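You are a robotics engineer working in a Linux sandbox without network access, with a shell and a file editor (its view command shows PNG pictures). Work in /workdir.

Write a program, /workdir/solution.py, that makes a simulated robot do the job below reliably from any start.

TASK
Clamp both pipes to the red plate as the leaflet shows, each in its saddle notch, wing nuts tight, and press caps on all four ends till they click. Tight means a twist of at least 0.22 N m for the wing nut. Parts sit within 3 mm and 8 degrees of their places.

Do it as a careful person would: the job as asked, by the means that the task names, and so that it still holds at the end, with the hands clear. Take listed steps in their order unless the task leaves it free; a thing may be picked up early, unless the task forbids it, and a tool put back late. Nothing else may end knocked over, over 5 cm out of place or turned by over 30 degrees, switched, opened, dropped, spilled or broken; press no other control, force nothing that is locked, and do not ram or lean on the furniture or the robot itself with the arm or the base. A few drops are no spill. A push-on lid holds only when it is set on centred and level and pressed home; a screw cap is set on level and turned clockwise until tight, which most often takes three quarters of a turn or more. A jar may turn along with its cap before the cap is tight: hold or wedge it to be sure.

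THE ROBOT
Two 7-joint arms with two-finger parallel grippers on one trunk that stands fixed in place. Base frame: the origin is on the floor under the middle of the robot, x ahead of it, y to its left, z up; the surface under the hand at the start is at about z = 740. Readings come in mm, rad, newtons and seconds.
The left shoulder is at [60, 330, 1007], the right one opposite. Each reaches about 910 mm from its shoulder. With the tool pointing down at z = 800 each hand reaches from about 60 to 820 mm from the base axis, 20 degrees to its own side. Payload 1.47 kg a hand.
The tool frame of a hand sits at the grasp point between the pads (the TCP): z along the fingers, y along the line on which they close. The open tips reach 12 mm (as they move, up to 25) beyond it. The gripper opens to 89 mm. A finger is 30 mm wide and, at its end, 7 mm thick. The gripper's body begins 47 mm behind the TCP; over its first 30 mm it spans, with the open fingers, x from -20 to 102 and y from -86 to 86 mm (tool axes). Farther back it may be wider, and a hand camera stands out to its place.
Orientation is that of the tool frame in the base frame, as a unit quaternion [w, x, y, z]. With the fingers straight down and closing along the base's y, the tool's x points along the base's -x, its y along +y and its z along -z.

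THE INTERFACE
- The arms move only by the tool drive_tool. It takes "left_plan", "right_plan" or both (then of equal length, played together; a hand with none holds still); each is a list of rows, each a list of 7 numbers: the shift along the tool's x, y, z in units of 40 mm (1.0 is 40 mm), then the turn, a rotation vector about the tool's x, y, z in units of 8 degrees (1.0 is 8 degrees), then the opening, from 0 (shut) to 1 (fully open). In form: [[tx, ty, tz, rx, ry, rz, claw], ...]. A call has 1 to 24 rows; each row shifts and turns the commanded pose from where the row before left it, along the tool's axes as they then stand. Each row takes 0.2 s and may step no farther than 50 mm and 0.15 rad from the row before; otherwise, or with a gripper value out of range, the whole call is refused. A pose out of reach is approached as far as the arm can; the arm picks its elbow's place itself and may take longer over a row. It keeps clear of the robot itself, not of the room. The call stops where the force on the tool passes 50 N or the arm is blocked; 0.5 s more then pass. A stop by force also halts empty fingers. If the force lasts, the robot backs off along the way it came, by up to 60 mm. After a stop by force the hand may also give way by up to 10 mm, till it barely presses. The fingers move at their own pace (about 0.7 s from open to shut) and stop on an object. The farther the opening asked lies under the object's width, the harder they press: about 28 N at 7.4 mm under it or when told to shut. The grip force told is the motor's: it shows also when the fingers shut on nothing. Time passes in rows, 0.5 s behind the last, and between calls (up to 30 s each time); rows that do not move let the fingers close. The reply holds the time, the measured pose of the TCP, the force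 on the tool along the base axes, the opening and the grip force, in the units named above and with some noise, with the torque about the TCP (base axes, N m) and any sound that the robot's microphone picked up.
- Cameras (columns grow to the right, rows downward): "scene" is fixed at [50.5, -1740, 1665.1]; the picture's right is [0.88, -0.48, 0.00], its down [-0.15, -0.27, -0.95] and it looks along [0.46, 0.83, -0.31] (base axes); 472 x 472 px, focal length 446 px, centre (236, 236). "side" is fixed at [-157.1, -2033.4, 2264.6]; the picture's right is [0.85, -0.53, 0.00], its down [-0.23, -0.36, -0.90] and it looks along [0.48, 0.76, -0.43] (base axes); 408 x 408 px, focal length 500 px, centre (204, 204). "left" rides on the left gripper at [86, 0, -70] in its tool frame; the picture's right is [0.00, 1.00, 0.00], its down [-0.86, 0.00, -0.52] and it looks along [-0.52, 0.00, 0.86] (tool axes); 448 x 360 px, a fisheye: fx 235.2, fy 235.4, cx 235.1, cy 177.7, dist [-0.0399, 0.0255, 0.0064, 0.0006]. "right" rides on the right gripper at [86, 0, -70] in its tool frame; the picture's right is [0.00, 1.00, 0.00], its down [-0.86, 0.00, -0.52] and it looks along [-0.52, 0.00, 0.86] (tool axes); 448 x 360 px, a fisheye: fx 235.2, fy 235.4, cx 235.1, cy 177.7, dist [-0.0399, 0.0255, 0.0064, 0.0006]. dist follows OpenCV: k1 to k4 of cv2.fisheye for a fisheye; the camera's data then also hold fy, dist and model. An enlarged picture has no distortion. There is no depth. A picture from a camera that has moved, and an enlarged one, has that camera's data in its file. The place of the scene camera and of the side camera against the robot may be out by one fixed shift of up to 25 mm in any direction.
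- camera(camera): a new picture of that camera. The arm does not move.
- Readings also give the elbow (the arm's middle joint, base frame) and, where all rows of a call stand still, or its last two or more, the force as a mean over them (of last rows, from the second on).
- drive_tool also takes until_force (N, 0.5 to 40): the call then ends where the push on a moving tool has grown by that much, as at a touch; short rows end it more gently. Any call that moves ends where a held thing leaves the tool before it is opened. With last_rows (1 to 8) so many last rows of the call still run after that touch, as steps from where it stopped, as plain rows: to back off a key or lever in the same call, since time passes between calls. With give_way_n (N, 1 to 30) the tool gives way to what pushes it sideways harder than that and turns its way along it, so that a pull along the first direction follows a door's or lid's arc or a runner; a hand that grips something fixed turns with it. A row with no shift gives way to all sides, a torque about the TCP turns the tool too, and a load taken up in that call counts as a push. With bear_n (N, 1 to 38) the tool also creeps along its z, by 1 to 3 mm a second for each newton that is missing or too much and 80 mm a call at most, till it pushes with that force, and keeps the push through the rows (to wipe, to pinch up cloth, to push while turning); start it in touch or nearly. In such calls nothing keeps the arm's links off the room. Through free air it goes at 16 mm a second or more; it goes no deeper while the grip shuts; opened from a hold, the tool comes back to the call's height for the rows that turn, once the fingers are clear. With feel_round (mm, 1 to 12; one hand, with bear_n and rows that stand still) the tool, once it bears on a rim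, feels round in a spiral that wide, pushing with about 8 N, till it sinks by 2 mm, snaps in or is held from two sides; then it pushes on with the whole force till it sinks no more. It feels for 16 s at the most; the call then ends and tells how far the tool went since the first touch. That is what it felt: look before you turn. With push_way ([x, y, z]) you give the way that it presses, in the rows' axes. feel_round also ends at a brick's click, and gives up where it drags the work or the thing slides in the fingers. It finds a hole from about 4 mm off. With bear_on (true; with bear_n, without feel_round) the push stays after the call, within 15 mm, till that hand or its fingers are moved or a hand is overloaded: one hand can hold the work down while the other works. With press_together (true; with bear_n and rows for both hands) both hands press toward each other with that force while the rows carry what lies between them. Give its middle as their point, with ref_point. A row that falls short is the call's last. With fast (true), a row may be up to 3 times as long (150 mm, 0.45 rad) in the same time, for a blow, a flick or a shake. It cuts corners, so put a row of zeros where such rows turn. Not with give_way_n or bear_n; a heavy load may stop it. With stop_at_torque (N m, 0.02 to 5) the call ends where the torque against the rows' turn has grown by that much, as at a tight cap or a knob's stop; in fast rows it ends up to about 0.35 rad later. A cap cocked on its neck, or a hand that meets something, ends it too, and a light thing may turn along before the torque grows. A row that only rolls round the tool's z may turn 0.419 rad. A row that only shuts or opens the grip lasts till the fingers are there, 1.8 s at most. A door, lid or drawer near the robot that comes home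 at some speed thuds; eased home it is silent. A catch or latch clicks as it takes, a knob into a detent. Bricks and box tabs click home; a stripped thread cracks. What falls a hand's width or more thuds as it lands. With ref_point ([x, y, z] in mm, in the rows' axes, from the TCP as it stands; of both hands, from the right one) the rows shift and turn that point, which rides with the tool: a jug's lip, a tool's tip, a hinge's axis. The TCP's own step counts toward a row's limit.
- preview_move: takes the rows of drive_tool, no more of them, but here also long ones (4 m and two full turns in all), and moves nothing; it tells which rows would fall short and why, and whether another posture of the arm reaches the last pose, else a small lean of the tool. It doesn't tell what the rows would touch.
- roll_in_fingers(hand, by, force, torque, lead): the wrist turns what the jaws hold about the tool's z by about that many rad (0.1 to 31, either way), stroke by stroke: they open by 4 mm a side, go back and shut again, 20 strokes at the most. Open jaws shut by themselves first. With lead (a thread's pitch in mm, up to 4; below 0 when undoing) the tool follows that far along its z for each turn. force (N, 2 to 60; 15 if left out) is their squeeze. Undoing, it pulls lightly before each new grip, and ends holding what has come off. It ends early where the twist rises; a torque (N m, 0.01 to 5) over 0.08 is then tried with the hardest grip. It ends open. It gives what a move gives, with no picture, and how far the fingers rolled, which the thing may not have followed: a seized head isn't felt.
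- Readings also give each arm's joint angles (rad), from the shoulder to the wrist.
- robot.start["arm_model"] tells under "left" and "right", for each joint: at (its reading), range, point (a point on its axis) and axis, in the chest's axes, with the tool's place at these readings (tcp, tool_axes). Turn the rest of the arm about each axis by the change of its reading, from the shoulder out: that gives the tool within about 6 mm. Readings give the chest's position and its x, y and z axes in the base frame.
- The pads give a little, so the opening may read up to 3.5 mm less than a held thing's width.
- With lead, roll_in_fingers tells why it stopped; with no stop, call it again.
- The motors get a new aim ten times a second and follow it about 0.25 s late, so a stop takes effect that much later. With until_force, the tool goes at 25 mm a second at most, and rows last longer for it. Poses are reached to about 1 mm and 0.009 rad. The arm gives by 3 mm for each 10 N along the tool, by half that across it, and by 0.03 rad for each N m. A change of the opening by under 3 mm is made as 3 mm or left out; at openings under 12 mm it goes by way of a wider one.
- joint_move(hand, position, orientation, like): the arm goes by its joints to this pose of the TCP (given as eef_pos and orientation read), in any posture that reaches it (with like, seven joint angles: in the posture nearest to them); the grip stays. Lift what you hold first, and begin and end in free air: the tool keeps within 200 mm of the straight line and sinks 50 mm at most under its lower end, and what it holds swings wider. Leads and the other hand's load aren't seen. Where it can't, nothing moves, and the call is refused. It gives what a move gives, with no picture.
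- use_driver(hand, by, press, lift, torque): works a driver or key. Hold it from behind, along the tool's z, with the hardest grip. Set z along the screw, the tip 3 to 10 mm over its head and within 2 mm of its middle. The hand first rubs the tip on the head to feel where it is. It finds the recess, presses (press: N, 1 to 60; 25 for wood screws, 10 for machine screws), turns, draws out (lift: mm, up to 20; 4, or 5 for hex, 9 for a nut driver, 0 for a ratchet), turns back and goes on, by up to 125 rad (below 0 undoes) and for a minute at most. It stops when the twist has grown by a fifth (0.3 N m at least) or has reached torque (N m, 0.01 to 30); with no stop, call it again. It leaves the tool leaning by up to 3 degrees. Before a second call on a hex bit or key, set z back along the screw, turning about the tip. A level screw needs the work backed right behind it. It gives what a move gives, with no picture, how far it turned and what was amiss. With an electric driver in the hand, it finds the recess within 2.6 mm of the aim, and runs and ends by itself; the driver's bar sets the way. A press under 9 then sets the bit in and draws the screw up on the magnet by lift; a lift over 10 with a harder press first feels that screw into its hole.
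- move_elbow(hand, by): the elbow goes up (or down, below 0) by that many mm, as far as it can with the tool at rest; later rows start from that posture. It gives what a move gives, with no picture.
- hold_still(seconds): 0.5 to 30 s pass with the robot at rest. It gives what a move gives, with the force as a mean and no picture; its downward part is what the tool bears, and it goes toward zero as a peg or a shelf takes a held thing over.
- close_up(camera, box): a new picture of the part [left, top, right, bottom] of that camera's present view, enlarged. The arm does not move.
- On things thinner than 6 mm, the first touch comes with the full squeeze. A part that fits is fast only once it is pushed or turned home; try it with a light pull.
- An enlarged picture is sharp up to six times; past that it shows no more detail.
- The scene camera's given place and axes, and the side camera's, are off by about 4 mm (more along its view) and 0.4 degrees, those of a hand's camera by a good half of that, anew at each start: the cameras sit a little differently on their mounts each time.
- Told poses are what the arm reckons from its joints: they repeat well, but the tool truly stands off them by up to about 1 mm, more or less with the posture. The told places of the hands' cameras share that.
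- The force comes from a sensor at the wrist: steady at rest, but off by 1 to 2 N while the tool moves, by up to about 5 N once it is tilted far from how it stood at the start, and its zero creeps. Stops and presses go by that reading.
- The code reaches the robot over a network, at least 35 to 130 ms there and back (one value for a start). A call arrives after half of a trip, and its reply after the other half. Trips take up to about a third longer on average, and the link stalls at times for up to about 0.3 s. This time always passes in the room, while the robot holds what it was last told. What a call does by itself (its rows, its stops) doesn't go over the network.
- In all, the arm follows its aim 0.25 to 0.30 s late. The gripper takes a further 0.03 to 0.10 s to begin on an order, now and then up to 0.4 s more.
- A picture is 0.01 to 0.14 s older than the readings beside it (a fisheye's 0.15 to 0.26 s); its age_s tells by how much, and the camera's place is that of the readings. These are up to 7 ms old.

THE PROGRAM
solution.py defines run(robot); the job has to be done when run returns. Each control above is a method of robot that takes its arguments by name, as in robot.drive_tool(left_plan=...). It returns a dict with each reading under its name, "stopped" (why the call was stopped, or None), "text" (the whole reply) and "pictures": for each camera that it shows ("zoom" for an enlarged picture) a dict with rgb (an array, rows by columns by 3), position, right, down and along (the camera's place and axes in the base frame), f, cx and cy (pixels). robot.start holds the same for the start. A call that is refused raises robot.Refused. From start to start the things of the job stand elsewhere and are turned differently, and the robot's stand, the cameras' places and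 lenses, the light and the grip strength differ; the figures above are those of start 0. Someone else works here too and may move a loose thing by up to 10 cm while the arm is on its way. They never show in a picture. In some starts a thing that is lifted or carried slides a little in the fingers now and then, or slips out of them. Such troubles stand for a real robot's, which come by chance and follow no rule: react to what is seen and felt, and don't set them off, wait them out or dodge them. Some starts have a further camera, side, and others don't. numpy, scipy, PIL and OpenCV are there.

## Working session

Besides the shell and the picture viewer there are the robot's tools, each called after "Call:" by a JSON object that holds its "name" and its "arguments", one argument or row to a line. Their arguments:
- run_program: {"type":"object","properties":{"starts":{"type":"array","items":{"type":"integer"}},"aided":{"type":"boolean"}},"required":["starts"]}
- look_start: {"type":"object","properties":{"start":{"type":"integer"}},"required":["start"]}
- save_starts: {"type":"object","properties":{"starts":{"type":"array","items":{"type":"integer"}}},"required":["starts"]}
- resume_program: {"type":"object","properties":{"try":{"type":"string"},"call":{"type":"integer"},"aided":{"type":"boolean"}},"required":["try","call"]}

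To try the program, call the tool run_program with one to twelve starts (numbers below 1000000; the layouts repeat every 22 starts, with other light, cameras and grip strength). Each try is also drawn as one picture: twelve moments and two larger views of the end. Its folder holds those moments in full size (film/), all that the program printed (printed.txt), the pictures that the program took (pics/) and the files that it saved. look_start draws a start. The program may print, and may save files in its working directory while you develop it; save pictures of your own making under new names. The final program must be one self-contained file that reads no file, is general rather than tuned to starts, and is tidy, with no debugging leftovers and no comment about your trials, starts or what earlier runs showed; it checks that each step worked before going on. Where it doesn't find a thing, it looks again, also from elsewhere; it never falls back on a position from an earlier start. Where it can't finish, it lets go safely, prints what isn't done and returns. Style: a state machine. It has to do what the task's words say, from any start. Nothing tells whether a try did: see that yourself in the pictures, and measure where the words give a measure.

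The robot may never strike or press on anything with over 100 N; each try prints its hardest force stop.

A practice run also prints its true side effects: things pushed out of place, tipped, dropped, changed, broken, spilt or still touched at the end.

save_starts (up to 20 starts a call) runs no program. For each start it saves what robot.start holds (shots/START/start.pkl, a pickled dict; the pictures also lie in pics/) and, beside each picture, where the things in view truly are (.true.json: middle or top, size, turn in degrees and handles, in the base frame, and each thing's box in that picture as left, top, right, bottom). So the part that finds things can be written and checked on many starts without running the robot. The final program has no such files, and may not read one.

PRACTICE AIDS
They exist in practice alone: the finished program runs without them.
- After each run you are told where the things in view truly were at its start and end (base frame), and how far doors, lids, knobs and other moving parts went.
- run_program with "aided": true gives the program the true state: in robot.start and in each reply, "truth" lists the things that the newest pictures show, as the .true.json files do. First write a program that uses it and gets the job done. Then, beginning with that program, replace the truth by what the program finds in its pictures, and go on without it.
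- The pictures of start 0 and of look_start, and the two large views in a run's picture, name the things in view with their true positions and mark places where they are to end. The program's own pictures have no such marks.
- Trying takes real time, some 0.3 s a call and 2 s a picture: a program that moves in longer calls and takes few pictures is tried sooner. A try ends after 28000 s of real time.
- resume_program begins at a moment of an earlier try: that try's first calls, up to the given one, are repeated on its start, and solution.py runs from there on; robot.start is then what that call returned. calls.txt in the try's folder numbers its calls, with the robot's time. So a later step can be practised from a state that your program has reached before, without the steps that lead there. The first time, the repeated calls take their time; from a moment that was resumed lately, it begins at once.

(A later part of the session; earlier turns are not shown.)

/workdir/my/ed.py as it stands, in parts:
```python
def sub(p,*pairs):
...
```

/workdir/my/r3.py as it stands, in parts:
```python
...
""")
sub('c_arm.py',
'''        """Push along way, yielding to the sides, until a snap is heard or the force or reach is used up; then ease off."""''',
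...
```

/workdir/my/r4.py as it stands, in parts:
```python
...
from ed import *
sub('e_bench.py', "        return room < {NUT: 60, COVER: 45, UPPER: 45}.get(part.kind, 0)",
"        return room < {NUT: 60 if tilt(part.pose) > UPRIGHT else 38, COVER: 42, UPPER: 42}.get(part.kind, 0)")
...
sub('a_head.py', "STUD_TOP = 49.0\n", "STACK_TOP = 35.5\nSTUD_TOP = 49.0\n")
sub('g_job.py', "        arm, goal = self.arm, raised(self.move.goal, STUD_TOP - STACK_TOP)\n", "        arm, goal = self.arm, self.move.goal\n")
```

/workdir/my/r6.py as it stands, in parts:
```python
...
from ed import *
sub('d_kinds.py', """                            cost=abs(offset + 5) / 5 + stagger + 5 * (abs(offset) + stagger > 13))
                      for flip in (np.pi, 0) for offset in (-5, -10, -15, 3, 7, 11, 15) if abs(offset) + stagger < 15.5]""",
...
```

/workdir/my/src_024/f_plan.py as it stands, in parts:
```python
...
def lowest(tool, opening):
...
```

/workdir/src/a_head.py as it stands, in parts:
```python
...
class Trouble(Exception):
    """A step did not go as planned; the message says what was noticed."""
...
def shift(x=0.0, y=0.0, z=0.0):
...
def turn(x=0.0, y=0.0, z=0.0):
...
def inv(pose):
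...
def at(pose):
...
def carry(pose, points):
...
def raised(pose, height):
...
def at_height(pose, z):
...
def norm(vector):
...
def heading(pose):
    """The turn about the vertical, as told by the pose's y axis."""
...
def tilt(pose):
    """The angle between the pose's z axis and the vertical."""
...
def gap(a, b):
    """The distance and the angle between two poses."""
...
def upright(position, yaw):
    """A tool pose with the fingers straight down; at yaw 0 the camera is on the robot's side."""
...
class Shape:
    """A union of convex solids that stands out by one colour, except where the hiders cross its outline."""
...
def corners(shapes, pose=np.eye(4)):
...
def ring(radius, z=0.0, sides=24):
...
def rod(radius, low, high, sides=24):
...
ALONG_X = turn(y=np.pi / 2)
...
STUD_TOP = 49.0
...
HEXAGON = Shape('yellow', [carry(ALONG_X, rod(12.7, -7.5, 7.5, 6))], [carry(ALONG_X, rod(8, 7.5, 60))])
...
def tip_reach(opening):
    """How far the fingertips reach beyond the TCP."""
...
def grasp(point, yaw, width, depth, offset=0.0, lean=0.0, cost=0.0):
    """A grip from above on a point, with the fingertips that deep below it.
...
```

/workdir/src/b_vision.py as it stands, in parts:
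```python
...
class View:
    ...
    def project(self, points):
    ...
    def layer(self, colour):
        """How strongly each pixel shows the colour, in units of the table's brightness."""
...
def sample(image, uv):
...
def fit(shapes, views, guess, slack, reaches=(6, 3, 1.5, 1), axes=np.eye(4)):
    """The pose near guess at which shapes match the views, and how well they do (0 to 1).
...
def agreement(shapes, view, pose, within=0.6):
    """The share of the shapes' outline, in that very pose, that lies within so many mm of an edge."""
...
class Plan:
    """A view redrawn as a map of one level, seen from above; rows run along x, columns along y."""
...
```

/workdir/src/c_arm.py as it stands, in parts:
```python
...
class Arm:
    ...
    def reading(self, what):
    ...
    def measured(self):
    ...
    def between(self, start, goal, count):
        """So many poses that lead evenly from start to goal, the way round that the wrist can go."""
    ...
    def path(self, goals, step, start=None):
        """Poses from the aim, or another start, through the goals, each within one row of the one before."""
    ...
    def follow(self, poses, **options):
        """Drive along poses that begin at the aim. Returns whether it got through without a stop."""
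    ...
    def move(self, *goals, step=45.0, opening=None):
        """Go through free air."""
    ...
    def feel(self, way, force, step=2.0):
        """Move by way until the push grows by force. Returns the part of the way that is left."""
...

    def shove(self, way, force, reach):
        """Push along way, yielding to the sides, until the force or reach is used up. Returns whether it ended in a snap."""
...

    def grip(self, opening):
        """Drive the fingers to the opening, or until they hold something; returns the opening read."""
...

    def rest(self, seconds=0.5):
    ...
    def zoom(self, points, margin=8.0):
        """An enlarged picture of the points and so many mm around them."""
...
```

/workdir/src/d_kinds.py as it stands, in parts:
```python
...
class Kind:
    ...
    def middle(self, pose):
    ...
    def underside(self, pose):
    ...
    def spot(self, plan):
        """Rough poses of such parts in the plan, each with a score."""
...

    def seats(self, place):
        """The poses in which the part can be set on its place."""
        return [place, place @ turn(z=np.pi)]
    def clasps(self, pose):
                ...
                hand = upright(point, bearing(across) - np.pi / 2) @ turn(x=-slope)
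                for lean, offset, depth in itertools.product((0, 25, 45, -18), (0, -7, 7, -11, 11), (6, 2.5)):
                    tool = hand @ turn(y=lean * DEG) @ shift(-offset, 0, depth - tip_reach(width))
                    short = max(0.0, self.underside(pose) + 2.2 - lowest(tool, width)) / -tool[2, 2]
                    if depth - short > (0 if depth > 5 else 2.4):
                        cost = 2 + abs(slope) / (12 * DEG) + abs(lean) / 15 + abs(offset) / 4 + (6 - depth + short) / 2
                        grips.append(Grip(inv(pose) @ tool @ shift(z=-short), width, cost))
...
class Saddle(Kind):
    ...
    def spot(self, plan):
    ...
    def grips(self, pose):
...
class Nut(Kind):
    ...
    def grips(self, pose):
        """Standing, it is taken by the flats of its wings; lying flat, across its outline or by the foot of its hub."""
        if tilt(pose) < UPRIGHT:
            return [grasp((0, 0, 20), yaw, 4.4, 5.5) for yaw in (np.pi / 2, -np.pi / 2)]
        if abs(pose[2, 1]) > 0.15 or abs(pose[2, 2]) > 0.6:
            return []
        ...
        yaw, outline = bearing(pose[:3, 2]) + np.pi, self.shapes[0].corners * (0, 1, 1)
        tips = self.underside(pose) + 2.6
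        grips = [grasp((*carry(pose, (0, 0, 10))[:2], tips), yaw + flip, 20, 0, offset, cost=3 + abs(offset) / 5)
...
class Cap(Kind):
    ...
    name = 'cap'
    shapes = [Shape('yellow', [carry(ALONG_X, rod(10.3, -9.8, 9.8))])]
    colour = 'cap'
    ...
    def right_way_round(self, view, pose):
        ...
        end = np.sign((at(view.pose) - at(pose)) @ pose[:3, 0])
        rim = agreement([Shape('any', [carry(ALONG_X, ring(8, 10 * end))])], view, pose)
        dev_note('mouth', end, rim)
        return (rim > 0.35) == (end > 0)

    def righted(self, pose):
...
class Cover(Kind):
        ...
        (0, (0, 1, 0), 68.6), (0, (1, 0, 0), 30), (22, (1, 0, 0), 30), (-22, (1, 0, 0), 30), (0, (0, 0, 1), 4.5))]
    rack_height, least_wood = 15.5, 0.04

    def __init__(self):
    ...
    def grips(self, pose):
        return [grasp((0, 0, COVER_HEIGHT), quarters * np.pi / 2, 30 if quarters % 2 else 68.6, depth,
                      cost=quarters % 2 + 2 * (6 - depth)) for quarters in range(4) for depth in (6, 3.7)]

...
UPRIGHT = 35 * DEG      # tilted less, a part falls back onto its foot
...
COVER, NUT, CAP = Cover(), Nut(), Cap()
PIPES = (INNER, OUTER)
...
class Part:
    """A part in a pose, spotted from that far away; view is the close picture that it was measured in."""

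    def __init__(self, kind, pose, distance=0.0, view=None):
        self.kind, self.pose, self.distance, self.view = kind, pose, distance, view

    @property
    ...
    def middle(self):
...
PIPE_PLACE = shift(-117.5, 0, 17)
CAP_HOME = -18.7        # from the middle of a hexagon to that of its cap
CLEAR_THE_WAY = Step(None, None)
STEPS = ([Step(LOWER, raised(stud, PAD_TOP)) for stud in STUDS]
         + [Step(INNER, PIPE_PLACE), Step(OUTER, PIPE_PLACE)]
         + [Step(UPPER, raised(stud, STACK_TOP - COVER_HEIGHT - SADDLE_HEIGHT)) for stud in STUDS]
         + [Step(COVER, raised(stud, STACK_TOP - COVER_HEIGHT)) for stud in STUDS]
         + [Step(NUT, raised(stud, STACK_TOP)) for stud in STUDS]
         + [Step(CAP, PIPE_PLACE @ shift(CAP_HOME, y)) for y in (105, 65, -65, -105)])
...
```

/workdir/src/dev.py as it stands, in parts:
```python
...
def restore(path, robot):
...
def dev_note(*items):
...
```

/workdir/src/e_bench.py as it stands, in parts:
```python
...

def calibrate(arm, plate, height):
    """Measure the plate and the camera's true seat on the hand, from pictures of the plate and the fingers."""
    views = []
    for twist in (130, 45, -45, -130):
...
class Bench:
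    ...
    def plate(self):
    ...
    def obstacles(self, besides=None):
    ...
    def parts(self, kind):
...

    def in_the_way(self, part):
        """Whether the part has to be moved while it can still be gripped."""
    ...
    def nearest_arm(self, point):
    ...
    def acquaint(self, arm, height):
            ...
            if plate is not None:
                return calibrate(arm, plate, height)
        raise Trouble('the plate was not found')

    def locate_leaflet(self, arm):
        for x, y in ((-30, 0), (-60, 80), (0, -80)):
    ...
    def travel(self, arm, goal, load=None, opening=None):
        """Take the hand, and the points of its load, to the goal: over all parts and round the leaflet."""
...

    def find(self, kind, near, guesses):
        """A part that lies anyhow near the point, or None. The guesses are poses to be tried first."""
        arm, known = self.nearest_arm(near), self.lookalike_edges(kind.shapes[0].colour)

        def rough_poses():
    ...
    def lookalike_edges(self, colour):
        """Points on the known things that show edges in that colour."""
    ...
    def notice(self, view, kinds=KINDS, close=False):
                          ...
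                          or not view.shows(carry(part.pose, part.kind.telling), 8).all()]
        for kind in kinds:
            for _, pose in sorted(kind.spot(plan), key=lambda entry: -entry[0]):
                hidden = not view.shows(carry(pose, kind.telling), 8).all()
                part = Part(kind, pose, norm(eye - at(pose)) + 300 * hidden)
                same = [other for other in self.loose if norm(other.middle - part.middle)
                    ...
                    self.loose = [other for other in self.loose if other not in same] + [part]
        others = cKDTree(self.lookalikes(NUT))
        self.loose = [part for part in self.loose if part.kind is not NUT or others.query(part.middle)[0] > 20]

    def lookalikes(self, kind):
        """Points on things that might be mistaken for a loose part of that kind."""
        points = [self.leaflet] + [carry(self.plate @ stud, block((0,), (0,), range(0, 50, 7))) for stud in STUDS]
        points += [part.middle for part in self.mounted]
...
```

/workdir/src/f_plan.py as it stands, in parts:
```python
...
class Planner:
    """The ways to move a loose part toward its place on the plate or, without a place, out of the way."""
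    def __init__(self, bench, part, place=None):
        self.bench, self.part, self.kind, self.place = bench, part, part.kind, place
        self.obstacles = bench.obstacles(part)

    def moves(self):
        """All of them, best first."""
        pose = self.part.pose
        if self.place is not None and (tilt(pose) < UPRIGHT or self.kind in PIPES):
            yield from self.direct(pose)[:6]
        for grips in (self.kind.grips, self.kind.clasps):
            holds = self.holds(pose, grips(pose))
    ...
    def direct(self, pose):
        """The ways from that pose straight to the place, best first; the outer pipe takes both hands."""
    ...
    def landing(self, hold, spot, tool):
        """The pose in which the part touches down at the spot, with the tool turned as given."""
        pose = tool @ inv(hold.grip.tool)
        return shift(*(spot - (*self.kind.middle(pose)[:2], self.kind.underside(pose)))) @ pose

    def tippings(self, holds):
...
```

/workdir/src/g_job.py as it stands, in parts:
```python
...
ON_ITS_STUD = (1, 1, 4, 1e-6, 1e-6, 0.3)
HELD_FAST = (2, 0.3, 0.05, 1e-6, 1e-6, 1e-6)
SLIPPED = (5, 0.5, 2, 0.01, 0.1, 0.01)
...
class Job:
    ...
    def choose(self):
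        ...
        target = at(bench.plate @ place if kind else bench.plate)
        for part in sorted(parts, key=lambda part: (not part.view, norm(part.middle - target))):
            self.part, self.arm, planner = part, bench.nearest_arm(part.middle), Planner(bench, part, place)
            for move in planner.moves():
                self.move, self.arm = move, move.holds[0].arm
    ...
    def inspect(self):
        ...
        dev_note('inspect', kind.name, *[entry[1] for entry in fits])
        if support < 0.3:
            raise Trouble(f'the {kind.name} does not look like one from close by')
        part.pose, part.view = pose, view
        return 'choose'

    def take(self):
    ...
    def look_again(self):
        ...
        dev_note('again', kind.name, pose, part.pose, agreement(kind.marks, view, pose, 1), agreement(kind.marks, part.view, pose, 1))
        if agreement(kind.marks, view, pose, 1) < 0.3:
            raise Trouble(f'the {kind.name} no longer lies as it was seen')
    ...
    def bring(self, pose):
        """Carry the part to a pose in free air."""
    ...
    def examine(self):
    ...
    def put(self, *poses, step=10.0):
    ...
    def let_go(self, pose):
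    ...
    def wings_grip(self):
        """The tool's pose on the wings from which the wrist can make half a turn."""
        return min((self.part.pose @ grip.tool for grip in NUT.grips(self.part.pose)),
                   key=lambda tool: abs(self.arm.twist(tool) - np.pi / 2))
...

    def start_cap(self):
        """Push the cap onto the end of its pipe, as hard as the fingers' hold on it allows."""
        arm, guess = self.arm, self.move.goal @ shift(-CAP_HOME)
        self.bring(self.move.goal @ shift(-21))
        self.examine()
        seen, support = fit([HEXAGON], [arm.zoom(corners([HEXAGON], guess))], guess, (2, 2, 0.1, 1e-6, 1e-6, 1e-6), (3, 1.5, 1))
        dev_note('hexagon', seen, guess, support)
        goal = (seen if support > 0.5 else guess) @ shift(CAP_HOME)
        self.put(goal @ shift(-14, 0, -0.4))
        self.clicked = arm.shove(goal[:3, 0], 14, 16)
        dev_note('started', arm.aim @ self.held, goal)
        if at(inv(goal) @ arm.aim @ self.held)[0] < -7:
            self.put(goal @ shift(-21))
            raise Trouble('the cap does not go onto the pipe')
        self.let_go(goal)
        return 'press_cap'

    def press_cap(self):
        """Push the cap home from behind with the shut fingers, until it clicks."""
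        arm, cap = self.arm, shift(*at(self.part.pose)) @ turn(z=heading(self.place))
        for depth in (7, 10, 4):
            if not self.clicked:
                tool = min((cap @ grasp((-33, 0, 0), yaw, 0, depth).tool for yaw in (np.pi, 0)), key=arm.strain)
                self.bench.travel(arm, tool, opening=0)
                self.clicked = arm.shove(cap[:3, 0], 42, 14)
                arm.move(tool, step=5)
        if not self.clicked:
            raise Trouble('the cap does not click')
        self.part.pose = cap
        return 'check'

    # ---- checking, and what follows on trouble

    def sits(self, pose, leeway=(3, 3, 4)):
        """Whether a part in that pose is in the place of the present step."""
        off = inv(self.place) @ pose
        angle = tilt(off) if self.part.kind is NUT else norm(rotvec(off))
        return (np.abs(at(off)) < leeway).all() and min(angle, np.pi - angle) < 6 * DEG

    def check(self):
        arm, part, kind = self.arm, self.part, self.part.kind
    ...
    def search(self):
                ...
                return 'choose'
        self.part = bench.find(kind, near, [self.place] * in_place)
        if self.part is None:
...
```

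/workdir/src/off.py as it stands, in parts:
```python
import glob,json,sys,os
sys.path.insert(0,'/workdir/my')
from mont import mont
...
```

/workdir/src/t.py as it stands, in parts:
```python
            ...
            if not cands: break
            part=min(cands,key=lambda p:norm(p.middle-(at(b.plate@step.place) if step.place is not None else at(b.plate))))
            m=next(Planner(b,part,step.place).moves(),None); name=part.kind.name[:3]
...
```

```bash
cd /workdir/src; python3 - <<'EOF'
import sys; sys.path.insert(0,'/workdir/my')
from ed import *
# --- caps
sub('d_kinds.py',
 "shapes = [Shape('yellow', [carry(ALONG_X, rod(10.3, -9.8, 9.8))])]",
 "shapes = [Shape('yellow', [carry(ALONG_X, np.r_[rod(10.45, -9.6, 9.6), rod(9.9, -10.2, 10.2)])])]",
 """        rim = agreement([Shape('any', [carry(ALONG_X, ring(8, 10 * end))])], view, pose)
        dev_note('mouth', end, rim)
        return (rim > 0.35) == (end > 0)
""", """        inner, rim = (sample(view.layer('light'), view.project(carry(pose @ ALONG_X, ring(radius, 10 * end, 36))))
                      for radius in (6.5, 8.9))
        dev_note('mouth', end, float(np.median(np.abs(np.log(inner / rim)))))
        return (np.median(np.abs(np.log(inner / rim))) > 0.05) == (end > 0)
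""",
 "self.underside(pose) + 2.2 - lowest(tool, width)", "self.underside(pose) + 0.6 - lowest(tool, width)",
 "(0, -7, 7, -11, 11), (6, 2.5))", "(0, -7, 7, -11, 11), (7, 3))",
 "if depth - short > (0 if depth > 5 else 2.4):", "if depth - short > (1 if depth > 5 else 2.9):",
 "(6 - depth + short) / 2", "(7 - depth + short) / 2",
 '''        """Standing, it is taken by the flats of its wings; lying flat, across its outline or by the foot of its hub."""
        if tilt(pose) < UPRIGHT:
            return [grasp((0, 0, 20), yaw, 4.4, 5.5) for yaw in (np.pi / 2, -np.pi / 2)]
''', '''        """Standing, it is taken by the tips or flats of its wings; lying flat, across its outline or by the foot of its hub."""
        if tilt(pose) < UPRIGHT:
            return [grasp((0, 0, 15), yaw, 38.6, 11) for yaw in (0, np.pi)] + self.flats(7.3)
''',
 "tips = self.underside(pose) + 2.6", "tips = self.underside(pose) + 1",
 '''    def seats(self, place):
        return [raised(place, STUD_TOP''', '''    def flats(self, depth):
        return [grasp((0, 0, 20), yaw, 4.4, depth, cost=6) for yaw in (np.pi / 2, -np.pi / 2)]

    def seats(self, place):
        return [raised(place, STUD_TOP''',
 "for depth in (6, 3.7)]", "for depth in (7, 4.4)]",
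 "cost=quarters % 2 + 2 * (6 - depth))", "cost=quarters % 2 + 2 * (7 - depth))",
 "    rack_height, least_wood = 15.5, 0.04\n", "    least_score = 0.68\n    rack_height, least_wood = 15.5, 0.04\n",
 "CAP_HOME = -18.7 ", "CAP_ON_TOP = 21.35      # how far above a hexagon's middle that of a cap lies when it rests on it\nCAP_HOME = -18.7 ",
)
between('c_arm.py', "    def shove(", "    def grip(", '''    def shove(self, goal, way, force, beyond):
        """Push along way to the goal, or at most so far beyond it, until the force is reached or something snaps.

        The tool keeps to the line through the goal until it touches, and from then on yields to the sides.
        Returns the hardest push, and how far short of the goal it ended.
        """
        self.rest()
        zero, hardest, self.snapped = self.reading('contact_force'), 0.0, False
        for _ in range(24):
            felt, off = self.reading('contact_force') - zero, at(goal) - at(self.measured())
            push, short = -felt @ way, off @ way
            hardest = max(hardest, push)
            dev_note('shove', -off, felt, self.reply.get('heard', ''))
            if self.snapped or push > force or short < -beyond:
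                break
            aside = 0.2 * (felt + push * way) if hardest > 2.5 else 0.7 * (off - short * way)
            step = way * min(4.0, 1 + 0.4 * (force - push)) + aside
            if not self.follow(self.path([shift(*step) @ self.aim], 1.5)):
                break
        self.follow(self.path([shift(*(at(self.measured()) - at(self.aim))) @ self.aim], 8))
        return hardest, short

    def touch_down(self, reach):
        """Go down lightly onto something within reach. Returns the tool's pose there."""
        if not self.feel((0, 0, -reach), 2.5, 1):
            raise Trouble(f'the {self.name} hand did not touch what it should have')
        self.rest()
        return self.measured()

''')
between('g_job.py', "    def start_cap(", "    # ---- checking", '''    def start_cap(self):
        """Push the cap onto the end of its pipe; a picture of the hexagon and a touch on its top give the line."""
        arm, hexagon = self.arm, self.move.goal @ shift(-CAP_HOME)
        before = shift(CAP_HOME - 21)
        self.bring(hexagon @ before)
        self.examine()
        seen, support = fit([HEXAGON], [arm.zoom(corners([HEXAGON], hexagon))], hexagon, LEVEL_AND_STRAIGHT, (3, 1.5, 1))
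        dev_note('hexagon', seen, hexagon, support)
        if support > 0.5:
            hexagon = seen
        self.put(raised(hexagon @ before, CAP_ON_TOP + 5), raised(hexagon, CAP_ON_TOP + 5))
        hexagon = at_height(hexagon, at(arm.touch_down(11) @ self.held)[2] - CAP_ON_TOP)
        dev_note('touch', hexagon, seen)
        self.put(raised(hexagon, CAP_ON_TOP + 5), raised(hexagon @ before, CAP_ON_TOP + 5), hexagon @ before)
        goal = hexagon @ shift(CAP_HOME)
        _, short = arm.shove(goal @ inv(self.held), goal[:3, 0], 14, 1)
        self.clicked = arm.snapped
        if short > 4.5 and not self.clicked:
            self.put(hexagon @ before)
            raise Trouble('the cap does not go onto the pipe')
        self.let_go(goal)
        return 'press_cap'

    def press_cap(self):
        """Push the cap home from behind with the shut fingers, until it clicks."""
        arm, cap = self.arm, shift(*at(self.part.pose)) @ turn(z=heading(self.place))
        for depth in (7, 10, 4):
            if not self.clicked:
                tool = min((cap @ grasp((-25, 0, 0), yaw, 0, depth).tool for yaw in (np.pi, 0)), key=arm.strain)
                behind = shift(*-12 * cap[:3, 0]) @ tool
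                self.bench.travel(arm, behind, opening=0)
                hardest, _ = arm.shove(tool, cap[:3, 0], 42, 6)
                self.clicked = arm.snapped
                arm.move(behind, step=5)
                if hardest < 5 and not self.clicked:
                    raise Trouble('the cap is no longer on the pipe')
        if not self.clicked:
            raise Trouble('the cap does not click')
        self.part.pose = cap
        return 'check'

''')
sub('g_job.py',
 "HELD_FAST = ", "LEVEL_AND_STRAIGHT = (2, 2, 0.1, 1e-6, 1e-6, 1e-6)\nHELD_FAST = ",
 "[self.place] * in_place)", "[self.place] if in_place else [])",
 "bench.find(kind, near,", "bench.find(self.arm, kind, near,",
 "for grip in NUT.grips(self.part.pose)),", "for grip in NUT.flats(5.5)),",
 """        if support < 0.3:
            raise Trouble(f'the {kind.name} does not look like one from close by')
        part.pose, part.view = pose, view
        return 'choose'
""", """        if support > 0.66:
            part.pose, part.view = pose, view
            return 'choose'
        bench.loose.remove(part)
        found = bench.find(arm, kind, part.middle, [part.pose])
        if found is None:
            raise Trouble(f'the {kind.name} does not look like one from close by')
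        bench.loose.append(found)
        return 'choose'
""",
 "if agreement(kind.marks, view, pose, 1) < 0.3:", "if agreement(kind.marks, view, pose, 1) < 0.45 or gap(pose, part.pose)[0] > 4:",
)
sub('e_bench.py',
 "def find(self, kind, near, guesses):", "def find(self, arm, kind, near, guesses):",
 "        arm, known = self.nearest_arm(near), self.lookalike_edges(kind.shapes[0].colour)\n", "        known = self.lookalike_edges(kind.shapes[0].colour)\n",
 "        for kind in kinds:\n            for _, pose in sorted(kind.spot", "        for kind in filter(self.wanted, kinds):\n            for _, pose in sorted(kind.spot",
 "    def in_the_way(self, part):", '''    def wanted(self, kind):
        """How many parts of the kind are not yet mounted."""
        return sum(step.kind is kind for step in STEPS) - sum(part.kind is kind for part in self.mounted)

    def in_the_way(self, part):''',
 "                return calibrate(arm, plate, height)\n", "                calibrate(arm, plate, height)\n                return self.touch_plate(arm)\n",
 "    def locate_leaflet(self, arm):", '''    def touch_plate(self, arm):
        """The fingertips tell the plate's height more exactly than the camera, whose seat is set right by it."""
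        tool = upright(carry(arm.plate, (-45, 0, tip_reach(0))), np.pi)
        arm.move(at_height(tool, at(arm.aim)[2]), raised(tool, 30), opening=0)
        arm.move(raised(tool, 6), step=10)
        error = at(arm.touch_down(12))[2] - at(tool)[2]
        dev_note('plate touch', error)
        if abs(error) < 3:
            arm.plate, arm.mount = raised(arm.plate, error), raised(arm.mount, -error)
        arm.move(raised(tool, 150))

    def locate_leaflet(self, arm):''',
)
sub('f_plan.py',
 '''        """The pose in which the part touches down at the spot, with the tool turned as given."""
        pose = tool @ inv(hold.grip.tool)
        return shift(*(spot - (*self.kind.middle(pose)[:2], self.kind.underside(pose)))) @ pose
''', '''        """The pose in which the part, or the fingertips just below it, touch down at the spot, with the tool turned as given."""
        pose = tool @ inv(hold.grip.tool)
        bottom = self.kind.underside(pose) - np.clip(self.kind.underside(pose) - lowest(tool, hold.grip.width), 0, 3)
        return shift(*(spot - (*self.kind.middle(pose)[:2], bottom))) @ pose
''')
EOF
grep -n "def missing" -A3 g_job.py; cat > t8.py <<'EOF'
exec(open('off.py').read())
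COVER.least_score = 0.4
for s in (0,2,3,4,6,7,8,10,17,19):
    b,views=restore(f'/workdir/runs/014_start{s}/bench.pkl',None); out=[]
    for view in views[1:]:
        eye = at(view.pose); reach = 1.3 * (eye[2] - b.table)
        plan = Plan(view, b.table + 10, np.maximum(eye[:2] - reach, (230, -720)), eye[:2] + (reach / 3, reach), 1.5)
        out += [(round(s, 2), at(p)[:2].round().astype(int).tolist()) for s, p in COVER.spot(plan)]
    print(s, sorted(out)[:8])
EOF
python3 t8.py; python3 t.py 0 2 7 19
```

```text
58:    def missing(self, kind):
59-        return len(self.bench.parts(kind)) < sum(step.kind is kind for step in self.steps)
60-
61-    # ---- finding and taking a part
0 [(0.63, [552, -81]), (0.66, [850, 169]), (0.83, [423, -228]), (0.86, [559, 82]), (0.93, [425, -181]), (0.93, [560, -85]), (0.94, [426, -180]), (0.97, [424, -229])]
2 [(0.41, [298, -270]), (0.43, [834, -122]), (0.45, [815, 154]), (0.46, [826, -81]), (0.51, [835, 116]), (0.57, [414, -276]), (0.65, [504, -183]), (0.66, [413, -276])]
3 [(0.42, [794, 60]), (0.63, [394, -275]), (0.64, [504, -83]), (0.68, [768, 16]), (0.81, [394, -275]), (0.82, [782, 202]), (0.9, [380, -228]), (0.93, [395, -275])]
4 [(0.4, [887, 720]), (0.42, [726, -50]), (0.44, [756, -296]), (0.57, [511, -267]), (0.63, [514, -221]), (0.82, [511, -269]), (0.84, [512, -222]), (0.84, [513, -222])]
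6 [(0.41, [886, 593]), (0.42, [315, -349]), (0.54, [711, -380]), (0.66, [426, -329]), (0.76, [558, -232]), (0.78, [426, -329]), (0.8, [558, -69]), (0.81, [430, -377])]
7 [(0.5, [876, 172]), (0.64, [475, -197]), (0.65, [556, -134]), (0.66, [808, 64]), (0.7, [474, -196]), (0.75, [797, 7]), (0.82, [560, 30]), (0.82, [832, -168])]
8 [(0.41, [802, 503]), (0.49, [654, -297]), (0.69, [413, -219]), (0.72, [507, -130]), (0.82, [413, -219]), (0.84, [406, -267]), (0.84, [511, 29]), (0.87, [412, -218])]
10 [(0.47, [659, -255]), (0.64, [554, -134]), (0.74, [433, -298]), (0.74, [433, -250]), (0.77, [556, 39]), (0.81, [558, 36]), (0.93, [433, -297]), (0.94, [560, 31])]
17 [(0.74, [557, -11]), (0.77, [558, -179]), (0.86, [559, -14]), (0.88, [436, -334]), (0.88, [560, -19]), (0.95, [433, -286]), (0.97, [433, -287]), (1.0, [433, -288])]
19 [(0.42, [832, 723]), (0.43, [797, 793]), (0.44, [605, 20]), (0.47, [815, 16]), (0.48, [828, 227]), (0.51, [651, -238]), (0.54, [833, -21]), (0.55, [770, -169])]
0 [1, 1, 2, 2, 2, 4, 2] 10s win:R20c10>se[475, 179]t92 win:L38c3>se[433, -9]t27 upp:L67c3>se[417, 148]t0 low:L67c3 low:L67c3 inn:R16c4 out:L16c4R16c14 upp:L67c3 upp:L67c3 cov:L68c4 cov:L68c5 win:L38c4>se[413, 127]t27 win:L38c3 win:R38c3 cap:R21c7 cap:R21c5 cap:R21c6 cap:R21c4
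2 [1, 1, 2, 2, 2, 4, 2] 9s win:L38c7>se[402, -90]t27 win:L20c6>se[444, 251]t92 cov:R30c5>se[367, 262]t0 low:L67c3 low:L67c3 inn:R16c4 out:L16c3R16c5 upp:L67c3 upp:R67c3 cov:R68c3>se[367, 47]t0 cov:L68c3 cov:R68c5 win:L4c9 win:L38c3>se[425, 70]t27 win:R38c3 cap:R21c8 cap:R21c7 cap:R21c8 cap:R21c6
7 [1, 1, 2, 2, 2, 4, 2] 9s win:L38c4>se[414, -21]t27 cov:R30c6>se[552, -432]t0 cov:R30c4>se[437, -471]t0 low:L67c3 low:L67c3 inn:R16c3 out:L16c3R16c7 upp:L67c3 upp:R67c5 cov:R68c3>se[417, 97]t0 cov:L68c3 cov:R68c3 win:L38c3 win:R38c5>se[414, -21]t27 win:R38c3 cap:R21c6 cap:R21c5 cap:R21c6 cap:R21c5
19 [1, 1, 2, 2, 2, 4, 2] 10s win:R16c21>se[394, -9]t92 win:L38c5>se[401, -9]t27 win:L38c5>se[461, 230]t27 low:L30c4 low:L67c3 inn:R16c3 out:L16c3R16c8 upp:L67c3 upp:L67c3 cov:L68c3 cov:L68c4 win:L4c9 win:L38c3 cap:R21c6 cap:R21c6 cap:R21c7 cap:R21c5
```

```bash
cd /workdir/src; python3 - <<'EOF'
import sys; sys.path.insert(0,'/workdir/my')
from ed import *
sub('d_kinds.py', "    least_score = 0.68\n", "",
 '''    """A part in a pose, spotted from that far away; view is the close picture that it was measured in."""

    def __init__(self, kind, pose, distance=0.0, view=None):
        self.kind, self.pose, self.distance, self.view = kind, pose, distance, view
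''', '''    """A part in a pose, spotted with that score from that far away; view is the close picture that it was measured in."""

    def __init__(self, kind, pose, score=1.0, distance=0.0, view=None):
        self.kind, self.pose, self.score, self.distance, self.view = kind, pose, score, distance, view
''')
sub('e_bench.py', "            for _, pose in sorted(kind.spot(plan)", "            for score, pose in sorted(kind.spot(plan)",
 "Part(kind, pose, norm(eye", "Part(kind, pose, score, norm(eye",
 """        others = cKDTree(self.lookalikes(NUT))
        self.loose = [part for part in self.loose if part.kind is not NUT or others.query(part.middle)[0] > 20]
""", """        others = cKDTree(self.lookalikes(NUT))
        self.loose = [part for part in self.loose if part.kind is not NUT or others.query(part.middle)[0] > 20]
        for kind in kinds:
            surplus = sorted(self.parts(kind), key=lambda part: -part.score)[self.wanted(kind):]
            self.loose = [part for part in self.loose if part not in surplus or part.score > kind.least_score + 0.15]
""")
sub('g_job.py', """        for part in sorted(parts, key=lambda part: (not part.view, norm(part.middle - target))):
            self.part, self.arm, planner = part, bench.nearest_arm(part.middle), Planner(bench, part, place)
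""", """        planners = [Planner(bench, part, place) for part in parts]
        for planner in sorted(planners, key=lambda each: (not each.part.view, not each.at_once, norm(each.part.middle - target))):
            part = self.part = planner.part
            self.arm = bench.nearest_arm(part.middle)
""")
sub('f_plan.py', """        self.obstacles = bench.obstacles(part)
""", """        self.obstacles = bench.obstacles(part)
        ready = place is not None and (tilt(part.pose) < UPRIGHT or self.kind in PIPES)
        self.at_once = self.direct(part.pose) if ready else []
""", """        if self.place is not None and (tilt(pose) < UPRIGHT or self.kind in PIPES):
            yield from self.direct(pose)[:6]
""", """        yield from self.at_once[:6]
""")
sub('t.py', "key=lambda p:norm(p.middle-(at(b.plate@step.place) if step.place is not None else at(b.plate))))", "key=lambda p:(not Planner(b,p,step.place).at_once,norm(p.middle-(at(b.plate@step.place) if step.place is not None else at(b.plate)))))")
EOF
python3 t.py 2 7 3; bash /workdir/my/mk.sh x5.py
```

```text
2 [1, 1, 2, 2, 2, 4, 2] 9s win:L38c7>se[402, -90]t27 win:L20c6>se[444, 251]t92 cov:R30c5>se[367, 262]t0 low:L67c3 low:L67c3 inn:R16c4 out:L16c3R16c5 upp:L67c3(4s) upp:R67c3 cov:L68c3 cov:R68c3 win:L4c9 win:L38c3>se[425, 70]t27 win:R38c3 cap:R21c8 cap:R21c7 cap:R21c8 cap:R21c6
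7 [1, 1, 2, 2, 2, 4, 2] 9s win:L38c4>se[414, -21]t27 cov:R30c6>se[552, -432]t0 cov:R30c4>se[437, -471]t0 low:L67c3 low:L67c3 inn:R16c3 out:L16c3R16c7 upp:L67c3(4s) upp:R67c5 cov:R68c3>se[417, 97]t0 cov:L68c3 cov:R68c3 win:L38c3 win:R38c5>se[414, -21]t27 win:R38c3 cap:R21c6 cap:R21c5 cap:R21c6 cap:R21c5
3 [1, 1, 2, 2, 2, 4, 2] 9s win:L38c7>se[401, -9]t27 low:L67c3 low:L67c3 inn:R16c4 out:L16c3R16c8 upp:L67c3(4s) upp:L67c3 cov:L68c6 cov:L68c6 win:L4c9 win:L38c4>se[401, -9]t27 win:R4c9 cap:R21c6 cap:R21c7 cap:R21c6 cap:R21c6
```

Call:
{"name": "run_program", "arguments": {
  "starts": [0,1,2,3,4,6,7,19]
}}

```text
start 0: the program ran to its end; ended at 1080 s after 675 calls; force stops 0; side effects: none; picture: runs/028_start0/film.png
truly, at the start (base frame, mm): 
truly, at the end (base frame, mm): clamp half middle [560.0, -85.0, 777.0], turned 89.0 degrees; clamp half middle [560.0, 85.0, 777.0], turned 89.0 degrees; short pipe middle [554.0, 0.0, 784.0], turned -90.0 degrees; long pipe middle [574.0, 0.0, 784.0], turned -90.0 degrees; clamp half middle [561.0, -85.0, 791.0], turned 90.0 degrees; clamp half middle [561.0, 85.0, 791.0], turned 90.0 degrees; cover plate middle [561.0, 85.0, 800.0], turned 90.0 degrees; cover plate middle [561.0, -85.0, 800.0], turned 90.0 degrees; wing nut middle [560.0, -85.0, 812.0], turned -169.0 degrees; wing nut middle [560.0, 85.0, 812.0], turned 128.0 degrees; pipe cap middle [471.0, 105.0, 784.0], turned -90.0 degrees; pipe cap middle [471.0, 65.0, 783.0], turned -90.0 degrees; pipe cap middle [470.0, -65.0, 783.0], turned -90.0 degrees; pipe cap middle [470.0, -105.0, 784.0], turned -90.0 degrees; parts board middle [418.0, -299.0, 748.0], turned -94.0 degrees; tags carton middle [440.0, 760.0, 780.0], turned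 174.0 degrees
take: the upper saddle no longer lies as it was seen
STOP 675 end steps left 0 skipped 0

start 1: the program ran to its end; ended at 1080 s after 682 calls; force stops 0; side effects: none; picture: runs/028_start1/film.png
truly, at the start (base frame, mm): 
truly, at the end (base frame, mm): clamp half middle [510.0, -135.0, 777.0], turned -90.0 degrees; clamp half middle [511.0, 35.0, 777.0], turned 90.0 degrees; short pipe middle [504.0, -50.0, 784.0], turned -90.0 degrees; long pipe middle [524.0, -50.0, 784.0], turned -90.0 degrees; clamp half middle [511.0, -135.0, 791.0], turned -90.0 degrees; clamp half middle [510.0, 35.0, 791.0], turned -90.0 degrees; cover plate middle [510.0, 35.0, 800.0], turned 90.0 degrees; cover plate middle [511.0, -135.0, 800.0], turned 90.0 degrees; wing nut middle [510.0, -135.0, 812.0], turned -173.0 degrees; pipe cap middle [419.0, 55.0, 784.0], turned -90.0 degrees; pipe cap middle [421.0, 15.0, 783.0], turned -90.0 degrees; pipe cap middle [420.0, -115.0, 783.0], turned -90.0 degrees; pipe cap middle [420.0, -155.0, 784.0], turned -90.0 degrees; parts board middle [506.0, -382.0, 748.0], turned -67.0 degrees; tags carton middle [390.0, 710.0, 780.0], turned 174.0 degrees
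STOP 682 end steps left 0 skipped 0

start 2: the program ran to its end; ended at 1126 s after 674 calls; force stops 0; side effects: none; picture: runs/028_start2/film.png
truly, at the start (base frame, mm): 
truly, at the end (base frame, mm): clamp half middle [511.0, -185.0, 777.0], turned 90.0 degrees; clamp half middle [510.0, -15.0, 777.0], turned 90.0 degrees; short pipe middle [504.0, -100.0, 784.0], turned -90.0 degrees; long pipe middle [524.0, -100.0, 784.0], turned -90.0 degrees; clamp half middle [511.0, -185.0, 791.0], turned -90.0 degrees; clamp half middle [511.0, -15.0, 791.0], turned 90.0 degrees; cover plate middle [511.0, -15.0, 800.0], turned 90.0 degrees; cover plate middle [510.0, -185.0, 800.0], turned -90.0 degrees; wing nut middle [510.0, -185.0, 812.0], turned 1.0 degrees; wing nut middle [510.0, -15.0, 812.0], turned -149.0 degrees; pipe cap middle [420.0, 5.0, 784.0], turned -90.0 degrees; pipe cap middle [421.0, -35.0, 783.0], turned -90.0 degrees; pipe cap middle [421.0, -165.0, 783.0], turned -90.0 degrees; pipe cap middle [421.0, -205.0, 784.0], turned -90.0 degrees; parts board middle [393.0, -343.0, 748.0], turned -107.0 degrees; tags carton middle [390.0, 660.0, 780.0], turned 174.0 degrees
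STOP 674 end steps left 0 skipped 0

start 3: the program ran to its end; ended at 1085 s after 681 calls; force stops 0; side effects: none; picture: runs/028_start3/film.png
truly, at the start (base frame, mm): 
truly, at the end (base frame, mm): clamp half middle [511.0, -85.0, 777.0], turned 90.0 degrees; clamp half middle [510.0, 85.0, 777.0], turned -90.0 degrees; short pipe middle [504.0, 0.0, 784.0], turned -90.0 degrees; long pipe middle [524.0, 0.0, 784.0], turned -90.0 degrees; clamp half middle [511.0, -85.0, 791.0], turned 90.0 degrees; clamp half middle [511.0, 85.0, 791.0], turned 90.0 degrees; cover plate middle [510.0, 86.0, 800.0], turned -90.0 degrees; cover plate middle [511.0, -85.0, 800.0], turned 90.0 degrees; wing nut middle [510.0, 85.0, 812.0], turned 38.0 degrees; wing nut middle [510.0, -85.0, 812.0], turned -170.0 degrees; pipe cap middle [421.0, 105.0, 784.0], turned -90.0 degrees; pipe cap middle [421.0, 66.0, 783.0], turned -90.0 degrees; pipe cap middle [420.0, -64.0, 783.0], turned -90.0 degrees; pipe cap middle [421.0, -105.0, 784.0], turned -90.0 degrees; parts board middle [414.0, -337.0, 748.0], turned -73.0 degrees; tags carton middle [390.0, 760.0, 780.0], turned 174.0 degrees
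take: the left arm was stopped: stopped in row 5 (left hand): the held thing left the tool; the commanded pose
STOP 681 end steps left 0 skipped 0

start 4: the program ran to its end; ended at 1089 s after 672 calls; force stops 0; side effects: none; picture: runs/028_start4/film.png
truly, at the start (base frame, mm): 
truly, at the end (base frame, mm): clamp half middle [610.0, -134.0, 777.0], turned 90.0 degrees; clamp half middle [611.0, 36.0, 777.0], turned -90.0 degrees; short pipe middle [604.0, -49.0, 784.0], turned -90.0 degrees; long pipe middle [624.0, -49.0, 784.0], turned -90.0 degrees; clamp half middle [611.0, -135.0, 791.0], turned -90.0 degrees; clamp half middle [611.0, 35.0, 791.0], turned 90.0 degrees; cover plate middle [610.0, 35.0, 800.0], turned -90.0 degrees; cover plate middle [610.0, -135.0, 800.0], turned -90.0 degrees; wing nut middle [610.0, -135.0, 812.0], turned 177.0 degrees; wing nut middle [610.0, 35.0, 812.0], turned 128.0 degrees; pipe cap middle [521.0, 56.0, 784.0], turned -90.0 degrees; pipe cap middle [521.0, 16.0, 783.0], turned -90.0 degrees; pipe cap middle [520.0, -114.0, 783.0], turned -90.0 degrees; pipe cap middle [521.0, -154.0, 784.0], turned -90.0 degrees; parts board middle [506.0, -337.0, 748.0], turned -94.0 degrees; tags carton middle [490.0, 710.0, 780.0], turned 174.0 degrees
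STOP 672 end steps left 0 skipped 0

start 6: the program ran to its end; ended at 1086 s after 673 calls; force stops 0; side effects: none; picture: runs/028_start6/film.png
truly, at the start (base frame, mm): 
truly, at the end (base frame, mm): clamp half middle [560.0, -65.0, 777.0], turned 90.0 degrees; clamp half middle [560.0, -235.0, 777.0], turned -90.0 degrees; short pipe middle [554.0, -150.0, 784.0], turned -90.0 degrees; long pipe middle [574.0, -150.0, 784.0], turned -90.0 degrees; clamp half middle [559.0, -235.0, 791.0], turned -90.0 degrees; clamp half middle [560.0, -65.0, 791.0], turned -90.0 degrees; cover plate middle [561.0, -65.0, 800.0], turned 90.0 degrees; cover plate middle [561.0, -235.0, 800.0], turned 90.0 degrees; wing nut middle [560.0, -65.0, 812.0], turned -176.0 degrees; wing nut middle [560.0, -235.0, 812.0], turned 171.0 degrees; pipe cap middle [470.0, -45.0, 784.0], turned -90.0 degrees; pipe cap middle [470.0, -86.0, 783.0], turned -90.0 degrees; pipe cap middle [471.0, -216.0, 783.0], turned -90.0 degrees; pipe cap middle [470.0, -255.0, 784.0], turned -90.0 degrees; parts board middle [435.0, -447.0, 748.0], turned -85.0 degrees; tags carton middle [440.0, 610.0, 780.0], turned 174.0 degrees
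STOP 673 end steps left 0 skipped 0

start 7: the program ran to its end; ended at 558 s after 298 calls; force stops 0; side effects: none; picture: runs/028_start7/film.png
truly, at the start (base frame, mm): 
truly, at the end (base frame, mm): clamp half middle [560.0, 35.0, 777.0], turned 89.0 degrees; clamp half middle [560.0, -135.0, 777.0], turned -91.0 degrees; short pipe middle [554.0, -50.0, 784.0], turned -90.0 degrees; long pipe middle [574.0, -50.0, 784.0], turned -90.0 degrees; clamp half middle [560.0, -135.0, 791.0], turned -90.0 degrees; clamp half middle [560.0, 35.0, 791.0], turned 90.0 degrees; cover plate middle [572.0, -431.0, 742.0], turned 0.0 degrees; cover plate middle [560.0, 35.0, 800.0], turned 90.0 degrees; wing nut middle [411.0, -21.0, 750.0], turned 91.0 degrees; wing nut middle [381.0, -268.0, 747.0], turned -147.0 degrees; pipe cap middle [469.0, -248.0, 758.0], turned -96.0 degrees; pipe cap middle [464.0, -291.0, 758.0], turned -96.0 degrees; pipe cap middle [459.0, -335.0, 758.0], turned -96.0 degrees; pipe cap middle [454.0, -379.0, 758.0], turned -96.0 degrees; leaflet middle [875.0, -109.0, 873.0], turned -87.0 degrees; tags carton middle [440.0, 710.0, 780.0], turned 174.0 degrees
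choose: no cover plate was found
inspect: the cover plate is not where it was
take: the cover plate no longer lies as it was seen
STOP 298 recover steps left 7 skipped 0

start 19: the program ran to its end; ended at 301 s after 150 calls; force stops 0; side effects: none; picture: runs/028_start19/film.png
truly, at the start (base frame, mm): 
truly, at the end (base frame, mm): 
take: the fingers closed to 6 mm and do not hold the wing nut
take: the wing nut no longer lies as it was seen
take: the wing nut no longer lies as it was seen
STOP 150 recover steps left 15 skipped 0
```

```bash
cd /workdir; tail -42 runs/028_start7/log.txt | cut -c1-170; echo; cut -c1-170 runs/028_start19/log.txt; grep -A12 "take wing" runs/028_start1/log.txt | grep -E "take|check|touch|press|stroke 1 " | cut -c1-150
```

```text
    held outer pipe d [-0. -0.  0.] r [-0. -0. -0.] 0.00
    held outer pipe d [-0.52  0.1  -0.5 ] r [-0.25  0.05 -0.16] 0.00
    seat -0.03
    check outer pipe d [-0.38 -0.78  0.68] r [ 0.   -0.    0.25] 0.86
    inspect upper saddle 1.00
[210 t46] take upper saddle [443. 148. 740.] tilt 0 [('l', 67, 14, 0.0)] > slip_on [560.  35. 783.] tilt 0
    again upper saddle d [-0.02 -0.02 -0.05] r [-0.    0.    0.01] 1.00 1.00
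[216 t48] slip_on 
    held upper saddle d [-0.18 -0.03 -0.17] r [-0.  0.  0.] 1.00
    enter 0.00 [ 0.2  0.7 -0.1]
    seat -3.00 [-2.5  1.9  7.1]
    check upper saddle d [ 0.45 -0.03  0.12] r [  -0.     -0.   -179.74] 1.00
    inspect upper saddle 1.00
[231 t51] take upper saddle [411. 231. 740.] tilt 0 [('r', 67, 14, 2.0)] > slip_on [ 561. -136.  783.] tilt 0
    again upper saddle d [ 0.03 -0.01 -0.19] r [ 0.   -0.   -0.01] 1.00 1.00
[237 t53] slip_on 
    held upper saddle d [0.23 0.02 0.27] r [ 0.  0. -0.] 0.97
    enter 0.00 [-1.3  0.7 -0.5]
    seat -3.00 [-3.4 -0.1  7.3]
    check upper saddle d [-0.03  0.52 -0.14] r [-0.    0.    0.16] 0.98
    inspect cover plate 0.95
[251 t56] take cover plate [ 417. -470.  741.] tilt 0 [('r', 68, 14, 5.2)] > slip_on [560.  35. 797.] tilt 0
    again cover plate d [-0.22  0.01 -0.58] r [-0.  0. -0.] 0.98 0.97
[257 t58] slip_on 
    held cover plate d [-0.1  -0.03 -0.14] r [ 0. -0. -0.] 0.95
    enter 0.00 [-1.3  0.9 -0.7]
    seat -3.00 [-3.  -0.6  5.9]
    check cover plate d [0.91 0.41 1.73] r [ -0.     0.   179.82] 0.77
choose: no cover plate was found
[267 t60] recover 
[271 t60] search 
inspect: the cover plate is not where it was
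[277 t60] recover 
[282 t60] search 
    seek 0.63 0.63 0.61
    seek 0.58 0.56 0.56
    fits 0.54 0.67 0.67 0.67 0.35 0.54 0.39 0.32
    found cover plate [763.58 -21.69 756.51] rv [ -90.09   -2.28 -153.2 ]
[295 t84] take cover plate [764. -22. 757.] tilt 61 [('r', 68, 14, 10.7)] > set_down [415.  77. 748.] tilt 31
    again cover plate d [-0.04 -0.82  0.55] r [-0.   -0.   -0.01] 0.32 0.35
take: the cover plate no longer lies as it was seen
STOP 298 recover steps left 7 skipped 0

[0 t0] set_up 
    plate touch -1.71
    plate touch -0.34
[54 t14] survey 
    counts [1, 1, 2, 2, 2, 4, 2]
    inspect wing nut 0.83 0.70
[80 t16] take wing nut [449. -62. 749.] tilt 92 [('r', 16, 14, 18.5)] > set_down [394.  11. 749.] tilt 92
    again wing nut d [-0.21 -0.3  -0.87] r [ 0.   -0.    0.37] 0.87 0.84
take: the fingers closed to 6 mm and do not hold the wing nut
[86 t18] recover 
[91 t18] search 
    inspect wing nut 0.66 0.49
    seek 0.46 0.45 0.44
    fits 0.64
[105 t23] take wing nut [454. -66. 748.] tilt 92 [('l', 16, 14, 18.5)] > set_down [377.  -9. 749.] tilt 92
    again wing nut d [ 0.32 -0.    0.13] r [ 0.   -0.    0.22] 0.36 0.39
take: the wing nut no longer lies as it was seen
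[108 t25] recover 
[112 t25] search 
    seek 0.45 0.42 0.41
[119 t25] survey 
    counts [1, 1, 2, 2, 2, 4, 2]
    inspect wing nut 0.60 0.47
    seek 0.45 0.45 0.44
    fits 0.65
[147 t30] take wing nut [454. -67. 747.] tilt 92 [('l', 16, 14, 18.6)] > set_down [377.  -9. 749.] tilt 92
    again wing nut d [0.   0.24 0.  ] r [-0.    0.    0.23] 0.36 0.40
take: the wing nut no longer lies as it was seen
STOP 150 recover steps left 15 skipped 0
[76 t16] take wing nut [450. -28. 748.] tilt 92 [('l', 38, 14, 1.5)] > set_down [401. -40. 744.] tilt 27
[96 t19] take upper saddle [460. 100. 740.] tilt 0 [('r', 67, 14, 0.0)] > set_down [367.  97. 740.] tilt 0
[113 t22] take lower saddle [363. 311. 740.] tilt 0 [('l', 67, 14, 0.8)] > slip_on [509.  35. 769.] tilt 0
[304 t66] take wing nut [400. -40. 739.] tilt 0 [('l', 4, 14, 6.0)] > start_nut [509.  35. 815.] tilt 0
    nut touch 3.08
    stroke 1 6.78 0.94 d [ 0.11 -0.14 -0.2 ] r [0. 0. 0.]
[399 t82] take wing nut [ 334. -122.  748.] tilt 92 [('l', 38, 14, 0.0)] > set_down [401. -40. 744.] tilt 27
[416 t85] take wing nut [400. -39. 738.] tilt 0 [('r', 38, 14, 4.1)] > start_nut [ 511. -134.  814.] tilt 0
    nut touch 8.33
    press ['stopped in row 2 (right hand): it sank and bears again, or is held from two sides; the commanded pose is now the measured one']
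    stroke 1 7.21 1.00 d [-0.33 -0.37  0.27] r [-0.   -0.    0.16]
```

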